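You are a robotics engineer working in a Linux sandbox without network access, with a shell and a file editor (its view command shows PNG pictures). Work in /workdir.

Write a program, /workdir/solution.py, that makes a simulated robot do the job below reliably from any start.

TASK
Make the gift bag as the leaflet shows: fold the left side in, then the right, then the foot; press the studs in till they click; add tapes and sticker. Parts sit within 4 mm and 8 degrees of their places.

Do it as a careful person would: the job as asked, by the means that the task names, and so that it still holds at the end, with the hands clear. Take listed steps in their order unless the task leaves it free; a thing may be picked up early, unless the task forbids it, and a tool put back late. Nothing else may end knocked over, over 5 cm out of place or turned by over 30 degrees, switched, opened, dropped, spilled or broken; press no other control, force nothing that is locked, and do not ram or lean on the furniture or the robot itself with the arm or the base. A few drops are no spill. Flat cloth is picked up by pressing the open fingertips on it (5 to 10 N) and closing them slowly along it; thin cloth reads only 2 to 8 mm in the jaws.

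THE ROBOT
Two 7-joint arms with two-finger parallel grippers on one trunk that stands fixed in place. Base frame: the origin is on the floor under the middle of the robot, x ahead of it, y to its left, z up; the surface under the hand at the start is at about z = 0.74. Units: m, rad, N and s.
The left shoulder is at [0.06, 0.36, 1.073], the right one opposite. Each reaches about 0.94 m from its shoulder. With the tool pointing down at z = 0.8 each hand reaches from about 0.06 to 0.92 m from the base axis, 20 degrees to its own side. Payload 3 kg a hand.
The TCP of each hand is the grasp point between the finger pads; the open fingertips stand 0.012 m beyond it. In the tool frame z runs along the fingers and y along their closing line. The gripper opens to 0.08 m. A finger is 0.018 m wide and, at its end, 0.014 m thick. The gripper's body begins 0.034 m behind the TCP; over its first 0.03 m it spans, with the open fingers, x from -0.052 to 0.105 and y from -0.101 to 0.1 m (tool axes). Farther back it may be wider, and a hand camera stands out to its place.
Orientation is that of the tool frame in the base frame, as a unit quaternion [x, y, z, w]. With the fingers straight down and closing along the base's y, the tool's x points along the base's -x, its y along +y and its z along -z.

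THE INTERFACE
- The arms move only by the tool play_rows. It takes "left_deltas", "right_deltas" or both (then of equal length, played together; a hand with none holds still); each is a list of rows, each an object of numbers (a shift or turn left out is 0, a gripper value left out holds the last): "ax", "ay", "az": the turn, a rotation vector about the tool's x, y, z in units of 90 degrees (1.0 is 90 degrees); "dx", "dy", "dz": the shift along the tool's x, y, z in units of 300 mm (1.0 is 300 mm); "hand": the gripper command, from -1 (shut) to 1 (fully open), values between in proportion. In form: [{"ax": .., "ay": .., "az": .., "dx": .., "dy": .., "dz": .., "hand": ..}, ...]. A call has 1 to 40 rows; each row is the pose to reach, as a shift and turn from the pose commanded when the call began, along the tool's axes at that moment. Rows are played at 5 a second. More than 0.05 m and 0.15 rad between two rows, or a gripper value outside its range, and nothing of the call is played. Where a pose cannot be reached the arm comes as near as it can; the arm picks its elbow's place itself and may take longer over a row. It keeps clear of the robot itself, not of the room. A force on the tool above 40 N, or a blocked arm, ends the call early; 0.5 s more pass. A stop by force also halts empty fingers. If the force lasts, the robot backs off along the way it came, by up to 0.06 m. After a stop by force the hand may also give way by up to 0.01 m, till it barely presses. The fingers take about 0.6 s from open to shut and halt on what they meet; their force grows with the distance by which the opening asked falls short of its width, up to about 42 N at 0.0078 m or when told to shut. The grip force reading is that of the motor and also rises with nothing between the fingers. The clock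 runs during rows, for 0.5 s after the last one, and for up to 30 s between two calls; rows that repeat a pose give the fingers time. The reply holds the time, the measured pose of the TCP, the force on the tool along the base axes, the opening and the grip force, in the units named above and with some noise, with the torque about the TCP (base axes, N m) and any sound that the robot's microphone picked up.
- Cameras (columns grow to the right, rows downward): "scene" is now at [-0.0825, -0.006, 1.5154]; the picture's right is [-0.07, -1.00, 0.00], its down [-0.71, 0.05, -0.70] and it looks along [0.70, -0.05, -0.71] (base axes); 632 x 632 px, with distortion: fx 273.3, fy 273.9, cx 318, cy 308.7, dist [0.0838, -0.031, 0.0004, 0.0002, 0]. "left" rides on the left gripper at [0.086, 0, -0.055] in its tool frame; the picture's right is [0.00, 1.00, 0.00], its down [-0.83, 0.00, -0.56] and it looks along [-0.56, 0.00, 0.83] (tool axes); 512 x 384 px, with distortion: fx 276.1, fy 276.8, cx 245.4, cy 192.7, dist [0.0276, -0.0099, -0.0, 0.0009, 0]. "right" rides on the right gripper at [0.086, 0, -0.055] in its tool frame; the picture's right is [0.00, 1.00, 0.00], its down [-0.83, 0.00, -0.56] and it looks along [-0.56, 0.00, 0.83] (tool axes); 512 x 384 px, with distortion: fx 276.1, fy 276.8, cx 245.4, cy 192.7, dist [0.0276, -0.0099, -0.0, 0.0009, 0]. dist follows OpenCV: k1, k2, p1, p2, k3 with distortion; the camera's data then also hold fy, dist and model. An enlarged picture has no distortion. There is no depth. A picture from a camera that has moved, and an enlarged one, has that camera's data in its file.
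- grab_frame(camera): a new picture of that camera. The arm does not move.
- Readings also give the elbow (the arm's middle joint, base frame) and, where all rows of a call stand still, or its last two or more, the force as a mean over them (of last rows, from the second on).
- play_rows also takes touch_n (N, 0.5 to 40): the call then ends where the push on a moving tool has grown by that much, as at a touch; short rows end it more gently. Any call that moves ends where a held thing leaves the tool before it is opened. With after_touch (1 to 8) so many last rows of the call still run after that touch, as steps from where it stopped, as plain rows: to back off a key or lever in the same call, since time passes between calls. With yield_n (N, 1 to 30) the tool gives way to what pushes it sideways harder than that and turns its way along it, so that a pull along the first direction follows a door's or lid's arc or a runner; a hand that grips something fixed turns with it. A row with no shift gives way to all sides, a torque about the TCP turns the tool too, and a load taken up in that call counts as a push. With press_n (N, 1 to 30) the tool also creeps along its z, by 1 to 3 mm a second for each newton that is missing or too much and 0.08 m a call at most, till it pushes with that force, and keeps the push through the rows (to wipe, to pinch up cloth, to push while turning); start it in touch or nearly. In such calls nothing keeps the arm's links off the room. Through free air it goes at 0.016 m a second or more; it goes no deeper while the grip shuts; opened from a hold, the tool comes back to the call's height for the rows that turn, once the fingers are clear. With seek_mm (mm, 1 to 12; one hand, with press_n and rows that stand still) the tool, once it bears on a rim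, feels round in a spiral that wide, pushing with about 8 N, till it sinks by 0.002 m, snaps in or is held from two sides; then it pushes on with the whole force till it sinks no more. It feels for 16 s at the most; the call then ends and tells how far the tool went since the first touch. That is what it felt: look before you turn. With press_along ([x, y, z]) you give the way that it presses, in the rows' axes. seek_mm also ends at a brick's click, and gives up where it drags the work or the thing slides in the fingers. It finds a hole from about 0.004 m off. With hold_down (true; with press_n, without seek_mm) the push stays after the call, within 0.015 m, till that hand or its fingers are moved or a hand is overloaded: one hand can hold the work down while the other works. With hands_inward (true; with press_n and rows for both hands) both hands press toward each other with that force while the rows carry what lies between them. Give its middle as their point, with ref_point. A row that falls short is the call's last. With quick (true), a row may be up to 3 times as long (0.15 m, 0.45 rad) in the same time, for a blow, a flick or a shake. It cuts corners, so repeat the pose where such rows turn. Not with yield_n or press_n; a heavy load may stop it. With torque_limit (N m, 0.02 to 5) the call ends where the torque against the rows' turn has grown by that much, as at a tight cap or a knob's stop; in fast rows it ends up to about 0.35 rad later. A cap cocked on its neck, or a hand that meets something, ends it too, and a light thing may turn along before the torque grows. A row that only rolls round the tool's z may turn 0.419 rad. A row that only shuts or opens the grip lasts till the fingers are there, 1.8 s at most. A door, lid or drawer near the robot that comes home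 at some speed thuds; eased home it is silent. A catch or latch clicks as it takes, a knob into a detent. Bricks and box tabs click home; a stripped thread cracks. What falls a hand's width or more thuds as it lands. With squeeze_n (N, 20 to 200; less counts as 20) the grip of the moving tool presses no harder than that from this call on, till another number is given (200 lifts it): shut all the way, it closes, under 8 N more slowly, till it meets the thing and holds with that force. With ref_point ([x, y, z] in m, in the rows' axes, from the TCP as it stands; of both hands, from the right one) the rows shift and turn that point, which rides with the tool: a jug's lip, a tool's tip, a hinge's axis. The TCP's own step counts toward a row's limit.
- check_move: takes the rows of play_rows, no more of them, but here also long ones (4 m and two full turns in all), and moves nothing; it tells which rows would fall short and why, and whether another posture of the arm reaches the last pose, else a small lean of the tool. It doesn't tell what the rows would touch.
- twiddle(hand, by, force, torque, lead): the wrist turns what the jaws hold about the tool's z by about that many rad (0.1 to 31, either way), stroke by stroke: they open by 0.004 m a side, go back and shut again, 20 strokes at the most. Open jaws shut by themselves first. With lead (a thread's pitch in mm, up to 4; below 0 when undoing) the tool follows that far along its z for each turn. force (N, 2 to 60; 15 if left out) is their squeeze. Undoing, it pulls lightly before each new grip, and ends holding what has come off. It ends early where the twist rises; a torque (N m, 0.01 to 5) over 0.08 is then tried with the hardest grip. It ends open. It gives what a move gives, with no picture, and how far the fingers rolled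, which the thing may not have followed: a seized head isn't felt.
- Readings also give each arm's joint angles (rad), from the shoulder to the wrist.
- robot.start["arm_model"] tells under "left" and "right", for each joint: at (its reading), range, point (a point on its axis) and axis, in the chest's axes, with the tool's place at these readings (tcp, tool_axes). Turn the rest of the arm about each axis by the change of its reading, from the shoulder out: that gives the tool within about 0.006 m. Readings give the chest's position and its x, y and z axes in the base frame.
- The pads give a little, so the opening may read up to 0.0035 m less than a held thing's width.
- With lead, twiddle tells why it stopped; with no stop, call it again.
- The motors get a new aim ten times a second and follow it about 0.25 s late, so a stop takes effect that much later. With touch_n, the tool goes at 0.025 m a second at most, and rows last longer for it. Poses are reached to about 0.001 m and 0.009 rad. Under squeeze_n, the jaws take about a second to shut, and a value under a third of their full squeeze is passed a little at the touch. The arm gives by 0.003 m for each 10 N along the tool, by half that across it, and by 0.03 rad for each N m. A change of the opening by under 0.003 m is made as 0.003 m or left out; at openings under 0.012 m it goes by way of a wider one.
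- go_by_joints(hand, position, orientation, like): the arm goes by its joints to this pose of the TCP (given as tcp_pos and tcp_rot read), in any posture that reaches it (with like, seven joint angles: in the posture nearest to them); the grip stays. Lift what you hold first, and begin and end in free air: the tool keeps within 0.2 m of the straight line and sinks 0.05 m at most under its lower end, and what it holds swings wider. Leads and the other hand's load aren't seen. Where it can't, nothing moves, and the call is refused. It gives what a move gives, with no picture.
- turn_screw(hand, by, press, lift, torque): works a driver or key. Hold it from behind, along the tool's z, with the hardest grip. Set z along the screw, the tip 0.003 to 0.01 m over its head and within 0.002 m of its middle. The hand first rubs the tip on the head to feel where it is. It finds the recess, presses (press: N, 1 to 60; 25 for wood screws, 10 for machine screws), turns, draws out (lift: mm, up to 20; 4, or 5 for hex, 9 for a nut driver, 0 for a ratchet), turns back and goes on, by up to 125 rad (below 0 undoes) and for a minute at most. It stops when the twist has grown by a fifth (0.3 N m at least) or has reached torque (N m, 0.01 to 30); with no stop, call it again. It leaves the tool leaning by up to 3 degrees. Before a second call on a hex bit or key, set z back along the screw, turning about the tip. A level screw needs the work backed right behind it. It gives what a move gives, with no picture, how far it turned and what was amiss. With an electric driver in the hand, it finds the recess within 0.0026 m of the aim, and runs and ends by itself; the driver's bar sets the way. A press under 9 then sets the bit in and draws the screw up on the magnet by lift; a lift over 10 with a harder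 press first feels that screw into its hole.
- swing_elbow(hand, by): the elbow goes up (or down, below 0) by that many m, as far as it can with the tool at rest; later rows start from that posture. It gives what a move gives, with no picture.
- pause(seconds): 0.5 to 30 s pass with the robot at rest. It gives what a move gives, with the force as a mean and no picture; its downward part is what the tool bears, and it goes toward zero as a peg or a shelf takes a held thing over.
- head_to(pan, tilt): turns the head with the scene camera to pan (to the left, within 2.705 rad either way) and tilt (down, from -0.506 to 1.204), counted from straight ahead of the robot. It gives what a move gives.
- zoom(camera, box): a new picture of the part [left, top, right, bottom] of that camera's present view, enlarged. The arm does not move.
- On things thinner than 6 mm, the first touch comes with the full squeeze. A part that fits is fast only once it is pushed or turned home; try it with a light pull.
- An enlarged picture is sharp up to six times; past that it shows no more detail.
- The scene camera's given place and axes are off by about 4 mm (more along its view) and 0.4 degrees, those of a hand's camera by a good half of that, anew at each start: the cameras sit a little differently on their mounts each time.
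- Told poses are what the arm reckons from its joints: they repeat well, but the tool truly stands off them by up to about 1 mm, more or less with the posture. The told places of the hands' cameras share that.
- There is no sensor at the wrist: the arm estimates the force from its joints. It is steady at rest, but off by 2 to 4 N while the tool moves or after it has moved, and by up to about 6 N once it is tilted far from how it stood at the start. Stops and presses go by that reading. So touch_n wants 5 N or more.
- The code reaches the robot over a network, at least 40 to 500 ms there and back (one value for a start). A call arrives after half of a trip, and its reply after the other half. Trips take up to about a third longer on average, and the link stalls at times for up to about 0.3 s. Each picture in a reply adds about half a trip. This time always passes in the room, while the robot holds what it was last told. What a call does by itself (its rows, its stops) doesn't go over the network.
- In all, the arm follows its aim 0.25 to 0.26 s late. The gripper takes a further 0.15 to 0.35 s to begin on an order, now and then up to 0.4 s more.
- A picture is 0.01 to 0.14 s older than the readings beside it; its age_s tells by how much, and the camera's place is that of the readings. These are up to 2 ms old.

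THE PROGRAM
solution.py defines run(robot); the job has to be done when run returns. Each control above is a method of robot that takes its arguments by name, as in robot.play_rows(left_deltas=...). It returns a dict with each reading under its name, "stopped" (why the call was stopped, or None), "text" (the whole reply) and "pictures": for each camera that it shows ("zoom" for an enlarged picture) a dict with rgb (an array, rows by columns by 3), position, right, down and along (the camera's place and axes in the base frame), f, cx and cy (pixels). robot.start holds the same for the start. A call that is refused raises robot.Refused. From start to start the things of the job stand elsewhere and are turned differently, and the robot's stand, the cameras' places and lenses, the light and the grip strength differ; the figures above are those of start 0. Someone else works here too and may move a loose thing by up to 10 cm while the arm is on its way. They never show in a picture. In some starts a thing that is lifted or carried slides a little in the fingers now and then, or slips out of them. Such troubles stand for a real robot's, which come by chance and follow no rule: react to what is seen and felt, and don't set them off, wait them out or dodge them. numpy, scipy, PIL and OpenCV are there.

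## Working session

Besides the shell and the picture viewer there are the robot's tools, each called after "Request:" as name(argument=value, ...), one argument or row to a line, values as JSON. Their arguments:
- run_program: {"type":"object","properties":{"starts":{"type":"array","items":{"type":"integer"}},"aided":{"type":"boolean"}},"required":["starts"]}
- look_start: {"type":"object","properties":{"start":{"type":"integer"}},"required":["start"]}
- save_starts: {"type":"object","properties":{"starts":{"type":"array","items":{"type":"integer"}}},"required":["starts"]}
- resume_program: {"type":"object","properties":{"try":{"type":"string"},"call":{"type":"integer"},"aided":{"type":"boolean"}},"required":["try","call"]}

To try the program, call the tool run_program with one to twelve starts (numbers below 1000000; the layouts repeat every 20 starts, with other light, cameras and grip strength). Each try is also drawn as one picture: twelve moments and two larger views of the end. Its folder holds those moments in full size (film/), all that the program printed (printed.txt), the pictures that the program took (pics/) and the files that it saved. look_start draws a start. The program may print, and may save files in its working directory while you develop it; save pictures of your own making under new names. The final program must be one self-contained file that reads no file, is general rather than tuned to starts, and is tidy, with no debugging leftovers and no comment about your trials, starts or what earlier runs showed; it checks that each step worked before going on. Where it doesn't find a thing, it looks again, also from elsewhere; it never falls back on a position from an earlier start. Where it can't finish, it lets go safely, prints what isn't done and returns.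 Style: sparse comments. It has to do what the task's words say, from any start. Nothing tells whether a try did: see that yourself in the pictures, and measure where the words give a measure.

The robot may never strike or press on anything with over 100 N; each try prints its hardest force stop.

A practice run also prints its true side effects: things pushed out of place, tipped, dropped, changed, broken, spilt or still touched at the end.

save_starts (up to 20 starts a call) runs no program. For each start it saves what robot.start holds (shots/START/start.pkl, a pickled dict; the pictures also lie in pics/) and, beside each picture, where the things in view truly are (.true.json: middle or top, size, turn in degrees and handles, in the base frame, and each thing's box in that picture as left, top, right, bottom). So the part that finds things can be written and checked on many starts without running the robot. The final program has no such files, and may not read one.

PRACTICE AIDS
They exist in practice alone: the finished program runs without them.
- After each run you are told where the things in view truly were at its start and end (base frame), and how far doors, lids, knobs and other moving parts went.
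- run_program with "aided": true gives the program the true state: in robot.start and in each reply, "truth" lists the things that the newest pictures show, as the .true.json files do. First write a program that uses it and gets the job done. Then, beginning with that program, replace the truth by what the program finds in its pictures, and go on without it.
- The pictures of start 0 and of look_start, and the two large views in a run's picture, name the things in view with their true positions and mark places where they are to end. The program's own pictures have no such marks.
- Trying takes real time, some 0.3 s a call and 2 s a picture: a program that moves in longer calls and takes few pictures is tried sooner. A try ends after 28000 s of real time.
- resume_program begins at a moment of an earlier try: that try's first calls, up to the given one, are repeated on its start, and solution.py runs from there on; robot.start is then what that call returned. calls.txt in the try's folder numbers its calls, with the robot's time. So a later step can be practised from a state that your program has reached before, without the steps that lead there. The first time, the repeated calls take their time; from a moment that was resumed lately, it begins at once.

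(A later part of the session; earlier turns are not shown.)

```bash
cd /workdir && wc -l src/*.py && cat src/10_math.py src/20_view.py src/30_sheet.py
```

```text
  151 src/10_math.py
  174 src/20_view.py
  195 src/30_sheet.py
  132 src/35_parts.py
  206 src/40_arm.py
  205 src/50_table.py
  180 src/55_loose.py
  100 src/60_fold.py
   76 src/70_studs.py
  202 src/80_tapes.py
 1621 total
"""Gift bag: fold the three flaps, press in the studs, add the tapes and the sticker."""
from functools import cached_property
from itertools import product

import cv2
import numpy as np
from scipy.spatial.transform import Rotation
from scipy.stats import siegelslopes

X, Y, Z = np.eye(3)
NO_POINTS = np.zeros((0, 3))
rad, deg = np.radians, np.degrees

TABLE_Z = 0.74
WORK_AREA = np.array(list(product((0.22, 0.98), (-0.56, 0.52), [TABLE_Z])))

# The bag's frame: u to the right, v from the foot to the mouth.
HALF_U, HALF_V = 0.08, 0.11
SIDE, FOOT, FOOT_TAPER = 0.092, 0.04, 0.006
LEFT_FLAP, RIGHT_FLAP, FOOT_FLAP = range(3)
FLAP_NAMES = ("left side", "right side", "foot")
HINGE_RISE = (0.0003, 0.001, 0.002)
OPEN_ANGLES = rad([20.0, 20.0, 32.0])
STUD_PLACES = ((0.0, -0.09), (-0.055, -0.09), (0.055, -0.09))
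# Name, colour, length, width and place along v.
LABELS = (("first tape", "white", 0.06, 0.019, -0.035), ("second tape", "white", 0.06, 0.019, 0.08),
          ("sticker", "purple", 0.052, 0.03, 0.023))


class Trouble(Exception):
    """A step can't go on as planned."""


def unit(v):
    return np.asarray(v, float) / (np.linalg.norm(v) + 1e-12)


def turn(vector):
    return Rotation.from_rotvec(vector).as_matrix()


def heading(angle):
    return np.array([np.cos(angle), np.sin(angle), 0.0])


def azimuth(v):
    return np.arctan2(v[1], v[0])


def apart(a, b):
    """The level distance between two points."""
    return np.hypot(*(a - b)[:2])


def wrap(angle, centre=0.0):
    return centre + (angle - centre + np.pi) % (2 * np.pi) - np.pi


def ramp(x, low, high):
    return np.clip((x - low) / (high - low), 0.0, 1.0)


def nth(items, k):
    return items[min(k, len(items) - 1)]


def disc(size):
    return cv2.getStructuringElement(cv2.MORPH_ELLIPSE, (size, size))


def blobs(mask, least=1):
    """The pixels (column, row) of each connected patch, largest first."""
    count, labels, stats, _ = cv2.connectedComponentsWithStats(mask.astype(np.uint8))
    order = sorted(range(1, count), key=lambda k: -stats[k, 4])
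    return [np.argwhere(labels == k)[:, ::-1].astype(float) for k in order if stats[k, 4] >= least]


def depth_in(polygon, points):
    """How far each point lies inside a convex polygon."""
    polygon = np.asarray(polygon)[:, :2]
    edges = np.roll(polygon, -1, axis=0) - polygon
    normals = np.c_[-edges[:, 1], edges[:, 0]] / (np.linalg.norm(edges, axis=1, keepdims=True) + 1e-12)
    if np.sum(normals * (polygon.mean(0) - polygon)) < 0:
        normals = -normals
    return (np.asarray(points)[..., :2] @ normals.T - np.sum(normals * polygon, axis=1)).min(-1)


def crossing(eyes, points, guess):
    """Where the lines from the eyes through the points meet; near the guess where they leave it open."""
    across = [np.eye(3) - np.outer(ray, ray) for ray in map(unit, np.subtract(points, eyes))] + [0.01 * np.eye(3)]
    return np.linalg.solve(sum(across), sum(a @ point for a, point in zip(across, [*points, guess])))


def square(centre, half):
    return centre + half * np.vstack([X, Y, -X, -Y])


def solve(misses, x, width, rounds=5):
    """Robust least squares. Misses and unknowns come in units of their spread; misses beyond `width` count little."""
    for _ in range(rounds):
        miss = misses(x)
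        slopes = np.array([misses(x + 1e-3 * step) - miss for step in np.eye(len(x))]) / 1e-3
        weighted = slopes / (1 + (miss / width) ** 2) ** 1.5
        x = x - np.linalg.solve(weighted @ slopes.T + np.eye(len(x)), weighted @ miss + x)
    return x


class Pose:
    """A place with three axes (columns). Adding a vector shifts it."""

    def __init__(self, at, axes):
        self.at, self.axes = np.array(at, float), np.array(axes, float)

    def __add__(self, shift):
        return Pose(self.at + shift, self.axes)

    def world(self, points):
        return self.at + np.asarray(points) @ self.axes.T

    def local(self, points):
        return (points - self.at) @ self.axes

    def turn_to(self, other):
        return Rotation.from_matrix(self.axes.T @ other.axes).as_rotvec()


class Box:
    """A box between two corners in the axes of a pose."""

    def __init__(self, pose, low, high):
        self.pose, self.low, self.high = pose, np.minimum(low, high), np.maximum(low, high)

    def points(self, spacing=1.0):
        counts = np.ceil((self.high - self.low) / spacing).astype(int) + 1
        lattice = np.array(list(product(*map(np.linspace, self.low, self.high, counts))))
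        return self.pose.world(lattice[np.any(np.isclose(lattice, self.low) | np.isclose(lattice, self.high), axis=1)])

    def gap(self, cloud):
        """The distance to the nearest point of a cloud; below zero where that lies inside."""
        beyond = np.abs(self.pose.local(cloud) - (self.high + self.low) / 2) - (self.high - self.low) / 2
        return (np.linalg.norm(np.maximum(beyond, 0), axis=1) + np.minimum(beyond.max(1), 0)).min(initial=1.0)

    def blocks(self, eye, points, margin=0.0):
        """Which points it hides from an eye."""
        start, rays = self.pose.local(eye), (points - eye) @ self.pose.axes + 1e-12
        ends = np.sort([(self.low - margin - start) / rays, (self.high + margin - start) / rays], axis=0)
        return np.maximum(ends[0].max(-1), 0.0) < np.minimum(ends[1].min(-1), 1.0)


def clearance(boxes, cloud):
    return min(box.gap(cloud) for box in boxes)


# ---------------------------------------------------------------- pictures

def chroma(rgb):
    """Greenness and warmth; neither changes in a shadow."""
    r, g, b = np.moveaxis(np.log(rgb + 5.0), -1, 0)
    return np.stack([g - (r + b) / 2, (r - b) / 2], -1)


class View:
    """A picture with its camera. Colours are told relative to the table's, as likenesses from 0 to 1."""

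    def __init__(self, picture, camera, mount, tint=None):
        self.camera = camera
        self.rgb = np.asarray(picture["rgb"], np.float32)
        self.told = Pose(picture["position"], np.c_[picture["right"], picture["down"], picture["along"]])
        self.focal = np.array([picture["f"], picture.get("fy", picture["f"])])
        self.centre = np.array([picture["cx"], picture["cy"]]) - 0.5
        self.dist = np.asarray(picture.get("dist", np.zeros(5)), float)
        self.set_mount(mount)
        smooth = cv2.GaussianBlur(self.rgb, (0, 0), 0.7)
        colour, value = chroma(smooth), smooth.max(-1)
        self.tint, level = self._table_colour(colour[::3, ::3], value[::3, ::3], tint)
        self.green, self.warm = np.moveaxis(colour - self.tint, -1, 0).astype(np.float32)
        self.light = (value / level).astype(np.float32)
        self.hidden = np.zeros(value.shape, bool)

    @staticmethod
    def _table_colour(colour, value, tint):
        colour, value = colour[value > 40], value[value > 40]
        if tint is None:
            greenish = colour[(colour[:, 0] > 0.13) & (colour[:, 0] < 0.32) & (np.abs(colour[:, 1]) < 0.3)]
            tint = np.median(greenish, axis=0) if len(greenish) else np.array([0.2, 0.0])
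        for _ in range(3):
            near = np.linalg.norm(colour - tint, axis=1) < 0.05
            if near.sum() <= 0.03 * len(near):
                return tint, 0.6 * np.percentile(value, 80) if len(value) else 100.0
            tint = np.median(colour[near], axis=0)
        return tint, np.median(value[near])

    @cached_property
    def foreign(self):
        return ramp(np.hypot(np.minimum(self.green, 0.6 * self.green), 1.2 * self.warm), 0.06, 0.13)

    @cached_property
    def paper(self):
        return self.foreign * ramp(self.light, 0.3, 0.5)

    @cached_property
    def vivid(self):
        vivid = self.paper * ramp(np.hypot(self.green + 0.16, self.warm - 0.03), 0.15, 0.25)
        return cv2.morphologyEx(vivid, cv2.MORPH_CLOSE, disc(3))

    @cached_property
    def white(self):
        return np.maximum(self.foreign - self.vivid, 0) * ramp(self.light, 0.6, 0.9)

    @cached_property
    def purple(self):
        return ramp(-self.green, 0.25, 0.4) * ramp(0.1 * -self.green - self.warm, 0.0, 0.08)

    @cached_property
    def strip(self):
        """White, purple or a blend of the two, in any light."""
        blend = ramp(-self.green, 0.16, 0.8)
        off = np.hypot(self.green + 0.16 + 0.64 * blend, self.warm - 0.04 + 0.28 * blend)
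        return cv2.morphologyEx(1 - ramp(off, 0.13, 0.21), cv2.MORPH_OPEN, disc(5))

    @cached_property
    def wood(self):
        return ramp(self.warm, 0.12, 0.2) * ramp(0.2 - np.abs(self.green + 0.04), 0.0, 0.06)

    @cached_property
    def gold(self):
        return ramp(self.warm + 0.3 * self.green, 0.4, 0.56) * ramp(self.light, 0.15, 0.3)

    def set_mount(self, mount):
        self.eye = Pose(self.told.world(mount[:3]), self.told.axes @ turn(mount[3:]))

    def project(self, points):
        q = self.eye.local(points)
        x, y = np.clip(np.moveaxis(q[..., :2] / np.maximum(q[..., 2:], 1e-3), -1, 0), -1.7, 1.7)
        k1, k2, p1, p2, k3 = self.dist
        r2 = np.minimum(x * x + y * y, 2.9)
        gain = 1 + r2 * (k1 + r2 * (k2 + r2 * k3))
        return self.centre + self.focal * np.stack([x * gain + 2 * p1 * x * y + p2 * (r2 + 2 * x * x),
                                                    y * gain + 2 * p2 * x * y + p1 * (r2 + 2 * y * y)], -1)

    def rays(self, pixels):
        flat = ((np.reshape(pixels, (-1, 1, 2)) - self.centre) / self.focal).astype(np.float64)
        flat = cv2.undistortPoints(flat, np.eye(3), self.dist)[:, 0]
        return np.c_[flat, np.ones(len(flat))] @ self.eye.axes.T

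    def meet(self, rays, z):
        """Where rays from the camera meet a level."""
        return self.eye.at + rays * ((z - self.eye.at[2]) / np.minimum(rays[:, 2:], -1e-3))

    def scale(self, point):
        """Pixels to the metre at a point."""
        return self.focal[0] / max(self.eye.local(point)[2], 1e-3)

    def shows(self, pixels, margin=3):
        size = np.array(self.hidden.shape[::-1]) - 1
        columns, rows = np.clip(np.round(pixels), 0, size).astype(int).T
        return np.all((pixels >= margin) & (pixels <= size - margin), axis=-1) & ~self.hidden[rows, columns]

    @staticmethod
    def sample(image, pixels):
        pixels = pixels.astype(np.float32)
        return cv2.remap(image.astype(np.float32), pixels[..., 0], pixels[..., 1], cv2.INTER_LINEAR)

    def cover(self, solids, grow=0):
        """The pixels that convex solids, each given by points, cover."""
        mask = np.zeros(self.hidden.shape, np.uint8)
        for points in solids:
            points = points[self.eye.local(points)[:, 2] > 0.02]
            if len(points) > 2:
                cv2.fillConvexPoly(mask, cv2.convexHull(np.round(self.project(points) * 8).astype(np.int32)), 1, shift=3)
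        return cv2.dilate(mask, disc(2 * grow + 1)) > 0

    def normals(self, points, ahead, middles):
        """The pixels of points on outlines, and the normals there that lead away from the middles."""
        pixels = self.project(points)
        normals = (self.project(ahead) - pixels)[:, ::-1] * (1, -1)
        normals /= np.linalg.norm(normals, axis=1, keepdims=True) + 1e-9
        return pixels, normals * np.where(np.sum(normals * (pixels - self.project(middles)), axis=1) < 0, -1, 1)[:, None]

    def edges(self, likeness, pixels, normals, reach):
        """Seeks along each outward normal for where `likeness` ends. Gives the spots and which were found."""
        steps = np.arange(-2 * int(reach) - 8, 2 * int(reach) + 9) / 2
        lines = pixels[:, None] + normals[:, None] * steps[:, None]
        sideways = normals[:, None, ::-1] * (1, -1)
        like = sum(self.sample(likeness, lines + k * sideways) for k in (-1, 0, 1)) / 3
        rgb = sum(self.sample(self.rgb, lines + k * sideways) ** 2.2 for k in (-1, 0, 1)) / 3e3
        n = len(steps) - 16
        contrast = sum(like[:, k:k + n] - like[:, 16 - k:16 - k + n] for k in range(7)) / 7
        best = np.argmax(contrast - 0.15 * np.abs(steps[8:-8]) / reach, axis=1)
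        rows = np.arange(len(pixels))
        window = rgb[rows[:, None], best[:, None] + np.arange(17)]
        step = window[:, 13:].mean(1) - window[:, :4].mean(1)
        slope = np.maximum(np.einsum("nkc,nc->nk", np.diff(window[:, 2:15], axis=1), step), 0) ** 2 + 1e-6
        offset = steps[best + 8] + slope @ (np.arange(12) - 5.5) / slope.sum(1) / 2
        found = pixels + normals * offset[:, None]
        return found, (contrast[rows, best] > 0.55) & (np.abs(offset) < reach)

    def match(self, likeness, solids, centre, yaws, span, cell):
        """Slides the silhouette of some solids over the level of `centre`. Gives (score, place, yaw), best first."""
        shadows = [[(self.meet(centre + points @ turn(Z * yaw).T - self.eye.at, centre[2]) - centre)[:, :2] / cell
                    for points in solids] for yaw in yaws]
        half, slide = int(max(np.abs(part).max() for shadow in shadows for part in shadow)) + 6, int(span / cell)
        steps = np.arange(-half - slide, half + slide + 1) * cell
        pixels = self.project(centre + X * steps[None, :, None] + Y * steps[:, None, None])
        like, fits = self.sample(likeness * ~self.hidden, pixels), self.sample((2 * likeness - 1) * ~self.hidden, pixels)
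        found = []
        for yaw, shadow in zip(yaws, shadows):
            inner = np.zeros((2 * half + 1,) * 2, np.uint8)
            for part in shadow:
                cv2.fillConvexPoly(inner, cv2.convexHull(np.round((part + half) * 8).astype(np.int32)), 1, shift=3)
            outer, rim = cv2.dilate(inner, disc(9)) - inner, inner - cv2.erode(inner, disc(9))
            scores = (cv2.matchTemplate(fits, np.float32(inner / inner.sum() + rim / rim.sum()) / 2, cv2.TM_CCORR)
                      - cv2.matchTemplate(like, np.float32(outer / outer.sum()), cv2.TM_CCORR))
            _, score, _, spot = cv2.minMaxLoc(scores)
            found.append((score, centre + np.r_[np.array(spot) - slide, 0] * cell, yaw))
        return sorted(found, key=lambda item: -item[0])

    def find(self, likeness, solids, centre, yaw, span, swing, cell):
        """Matches coarsely, then finely. Gives the score and the pose."""
        for coarse in (3, 1):
            step = np.clip(1.5 * coarse * cell / np.abs(np.vstack(solids)[:, :2]).max(), 0.01, 0.15)
            yaws = yaw + step * np.arange(-round(swing / step), round(swing / step) + 1)
            score, centre, yaw = self.match(likeness, solids, centre, yaws, span, coarse * cell)[0]
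            span, swing = 16 * cell, 2 * step
        return score, Pose(centre, turn(Z * yaw))


# ---------------------------------------------------------------- the sheet

class Sheet:
    """The panel's middle (top face), its yaw and the three flaps' angles."""

    PANEL = np.array([(-HALF_U, -HALF_V), (HALF_U, -HALF_V), (HALF_U, HALF_V), (-HALF_U, HALF_V)])
    WING = np.array([(0, 0.0023 - HALF_V), (SIDE, 0.0023 - HALF_V), (SIDE, HALF_V), (0, HALF_V)])
    TAPERED = np.array([(0, -HALF_U), (FOOT, FOOT_TAPER - HALF_U), (FOOT, HALF_U - FOOT_TAPER), (0, HALF_U)])
    OUTLINES = (WING * (1, -1), WING, TAPERED, PANEL)

    def __init__(self, state):
        self.state = np.array(state, float)
        self.centre, self.yaw, self.angles = self.state[:3], self.state[3], self.state[4:]
        self.u, self.v = heading(self.yaw), heading(self.yaw + np.pi / 2)

    def at(self, u, v, height=0.0):
        return self.centre + self.u * u + self.v * v + Z * height

    def local(self, points):
        return (points - self.centre) @ np.c_[self.u, self.v, Z]

    def moved(self, centre, yaw):
        return Sheet(np.r_[centre, yaw, self.angles])

    def bent(self, flap, angle):
        state = self.state.copy()
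        state[4 + flap] = angle
        return Sheet(state)

    def hinge(self, flap):
        """The middle of a flap's fold line and the level direction in which the open flap points."""
        out = (-self.u, self.u, -self.v)[flap]
        return self.centre + out * (HALF_V if flap == FOOT_FLAP else HALF_U) + Z * HINGE_RISE[flap], out

    def frames(self):
        """Origin and axes of the left, right and foot flap and of the panel; the last axis leaves the inner face."""
        frames = []
        for flap, angle in enumerate(self.angles):
            origin, out = self.hinge(flap)
            normal = Z * np.cos(angle) - out * np.sin(angle)
            frames.append([origin - HINGE_RISE[flap] * normal, out * np.cos(angle) + Z * np.sin(angle),
                           (-out[1], out[0], 0.0), normal])
        return np.array(frames + [[self.centre, self.u, self.v, Z]])

    def points(self, faces, spots):
        frames = self.frames()[faces]
        return frames[..., 0, :] + frames[..., 1, :] * spots[..., :1] + frames[..., 2, :] * spots[..., 1:]

    def faces(self):
        return [self.points(k, outline) for k, outline in enumerate(self.OUTLINES)]

    def boxes(self):
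        return [Box(Pose(frame[0], frame[1:].T), np.r_[outline.min(0), 0], np.r_[outline.max(0), 0])
                for frame, outline in zip(self.frames(), self.OUTLINES)]

    def agreement(self, view):
        """The area (m2) in which the view shows the pale inside or the vivid print as this state would."""
        faces, frames = self.faces(), self.frames()
        gain = np.zeros(view.hidden.shape, np.float32)
        for k in (3, 0, 1, 2):
            inner = (view.eye.at - frames[k, 0]) @ frames[k, 3] > 0
            mask = view.cover([faces[k]]) & ~view.hidden
            gain[mask] = 2 * view.paper[mask] - view.vivid[mask] - 1 if inner else 2 * view.vivid[mask] - 1
        return gain.sum() / view.scale(self.centre) ** 2

    def outline(self, view, reach):
        """Finds the silhouette in a view: faces, spots on them, normals and pixels, and how many were sought."""
        faces, spots, ahead = [], [], []
        for k, corners in enumerate(self.OUTLINES):
            for a, b in zip(corners, np.roll(corners, -1, axis=0)):
                for s in np.arange(0.004, np.linalg.norm(b - a) - 0.003, 0.004):
                    faces.append(k)
                    spots.append(a + unit(b - a) * s)
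                    ahead.append(a + unit(b - a) * (s + 0.001))
        faces, spots, corners = np.array(faces), np.array(spots), np.array(self.faces())
        pixels, normals = view.normals(self.points(faces, spots), self.points(faces, np.array(ahead)), corners.mean(1)[faces])
        scale = view.scale(self.centre)
        keep = view.shows(pixels, 6) & view.shows(pixels + 3 * normals, 3)
        for polygon, gap in product(view.project(corners), (0.3, 2.0, 2.0 + 0.003 * scale)):
            keep &= depth_in(polygon, pixels + normals * gap) < 0
        faces, spots, pixels, normals = faces[keep], spots[keep], pixels[keep], normals[keep]
        if not keep.any():
            return faces, spots, normals, pixels, 0
        found, good = view.edges(view.paper, pixels, normals, max(reach * scale, 2.5))
        good &= view.shows(found, 5)
        return faces[good], spots[good], normals[good], found[good], len(good)


def outline_misses(view, sheet, marks, shift=0.0):
    faces, spots, normals, found, _ = marks
    return np.sum((view.project(sheet.points(faces, spots) + shift) - found) * normals, axis=1) / view.scale(sheet.centre)


def fit_sheet(views, sheet, reaches=(0.012, 0.005, 0.0025)):
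    """Fits the sheet's silhouette to the views. Gives the sheet and the share of its outline that was seen."""
    prior, scaled = sheet.state, np.zeros(7)
    slack = np.r_[0.01, 0.01, 0.0001, 0.1, 0.06, 0.06, 0.08]

    def misses(scaled):
        return np.concatenate([outline_misses(view, Sheet(prior + scaled * slack), mark) for view, mark in zip(views, marks)])

    for reach in reaches:
        marks = [Sheet(prior + scaled * slack).outline(view, reach) for view in views]
        if sum(len(mark[0]) for mark in marks) < 15:
            return sheet, 0.0
        scaled = solve(lambda x: misses(x) / 0.0015, scaled, reach / 0.006)
    state = prior + scaled * slack
    state[4:] = np.clip(state[4:], 0.0, np.pi)
    return Sheet(state), np.sum(np.abs(misses(scaled)) < 0.0013) / sum(mark[4] for mark in marks)


def read_angle(views, sheet, flap):
    """The sheet with that flap at the angle which the views agree with best."""
    trials = [sheet.bent(flap, angle) for angle in rad(np.r_[10:130:10, 130:181:4])]
    return max(trials, key=lambda trial: sum(trial.agreement(view) for view in views))


def foot_angle(views, sheet):
    """The angle at which two views show the same print on the foot's outer face, or None."""
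    spots = np.array(list(product(np.linspace(0.012, FOOT - 0.003, 14), np.linspace(-0.07, 0.07, 80))))

    def likeness(angle):
        points = sheet.bent(FOOT_FLAP, angle).points(FOOT_FLAP, spots)
        prints = [view.sample(np.dstack([view.green, view.warm]), view.project(points)[None])[0] for view in views]
        return unit((prints[0] - prints[0].mean(0)).ravel()) @ unit((prints[1] - prints[1].mean(0)).ravel())

    angle = max(rad(np.arange(80, 181, 2)), key=likeness)
    return angle if likeness(angle) > 0.6 else None


def find_sheet(view, guesses, span, swing):
    """Looks for the sheet round some guesses. Gives it with the share of its outline that was seen."""
    found = []
    for guess in guesses:
        solids = guess.moved(np.zeros(3), 0.0).faces()
        matches = view.match(view.paper, solids, guess.centre, guess.yaw + np.arange(-swing, swing + 0.01, 0.08), span, 0.005)
        _, centre, yaw = matches[0]
        _, centre, yaw = view.match(view.paper, solids, centre, yaw + np.linspace(-0.09, 0.09, 7), 0.03, 0.003)[0]
        found.append(fit_sheet([view], guess.moved(centre, yaw)))
    return max(found, key=lambda item: item[0].agreement(view) + 0.01 * item[1])


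# ---------------------------------------------------------------- the cameras' seats

CAMERA = Pose((0.086, 0, -0.055), np.c_[(0, 1, 0), (-0.8265, 0, -0.5629), (-0.5629, 0, 0.8265)])
HAND_SLACK = (0.002, 0.002, 0.003, 0.004, 0.004, 0.004)
HEAD_SLACK = (0.004, 0.004, 0.012, 0.007, 0.007, 0.007)
# Edges of a wide open finger's pad that its camera sees, in the tool's axes.
PAD_EDGES = np.array([[(8.32, 41.53, 9.13), (8.7, 49.73, 8.97)], [(8.7, 49.73, 8.97), (8.99, 49.63, -7.98)],
                      [(8.03, 47.64, -7.51), (-8.09, 48.13, -7.05)], [(-8.09, 48.13, -7.05), (-8.33, 41.06, -6.68)]]) / 1000


def pad_marks(view, reach):
    """Points on the finger pads' outlines, with their normals and the pixels where they were found."""
    edges = view.told.world(CAMERA.local(np.stack([PAD_EDGES, PAD_EDGES * (1, -1, 1)])))
    starts, ends = edges[:, :, :1], edges[:, :, 1:]
    points = (starts + (ends - starts) * np.linspace(0.22, 0.78, 5)[:, None]).reshape(-1, 3)
    middles = np.repeat(edges.mean((1, 2)), 20, axis=0)
    pixels, normals = view.normals(points, np.repeat(ends.reshape(-1, 3), 5, axis=0), middles)
    level = np.median(view.sample(view.light, view.project(0.7 * middles + 0.3 * points)[None]))
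    found, good = view.edges(1 - ramp(view.light / max(level, 0.02), 1.3, 1.7), pixels, normals, reach)
    return points[good], normals[good], found[good]


def fit_mounts(views, sheet):
    """Finds how each camera sits, from the sheet's outline and the open fingers. Gives mounts, sheet and shares."""
    cameras = sorted({view.camera for view in views})
    slack = np.concatenate([(0.01, 0.01, 0.003, 0.1, 0.06, 0.06, 0.08)] + [np.full(3 * len(views), 0.0005)]
                           + [HEAD_SLACK if name == "scene" else HAND_SLACK for name in cameras])

    def apply(scaled):
        x = scaled * slack
        mounts = dict(zip(cameras, x[7 + 3 * len(views):].reshape(-1, 6)))
        for view in views:
            view.set_mount(mounts[view.camera])
        return mounts, Sheet(sheet.state + x[:7]), x[7:7 + 3 * len(views)].reshape(-1, 3)

    def misses(scaled):
        _, trial, shifts = apply(scaled)
        return np.concatenate(
            [outline_misses(view, trial, mark, shift) / 0.0009 for view, mark, shift in zip(views, marks, shifts)]
            + [np.sum((view.project(points) - found) * normals, axis=1) / 0.7 for view, (points, normals, found) in pads])

    scaled = np.zeros(len(slack))
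    for reach, pad_reach, width in ((0.016, 0, 6.0), (0.007, 0, 2.0), (0.004, 9, 4.0), (0.003, 3, 1.0)):
        _, fitted, _ = apply(scaled)
        marks = [fitted.outline(view, reach) for view in views]
        pads = [(view, pad_marks(view, pad_reach)) for view in views if pad_reach and view.camera != "scene"]
        scaled = solve(misses, scaled, width, 3)
    mounts, fitted, shifts = apply(scaled)
    shares = [np.sum(np.abs(outline_misses(view, fitted, mark, shift)) < 0.0013) / max(mark[4], 1)
              for view, mark, shift in zip(views, marks, shifts)]
    return mounts, fitted, shares
```

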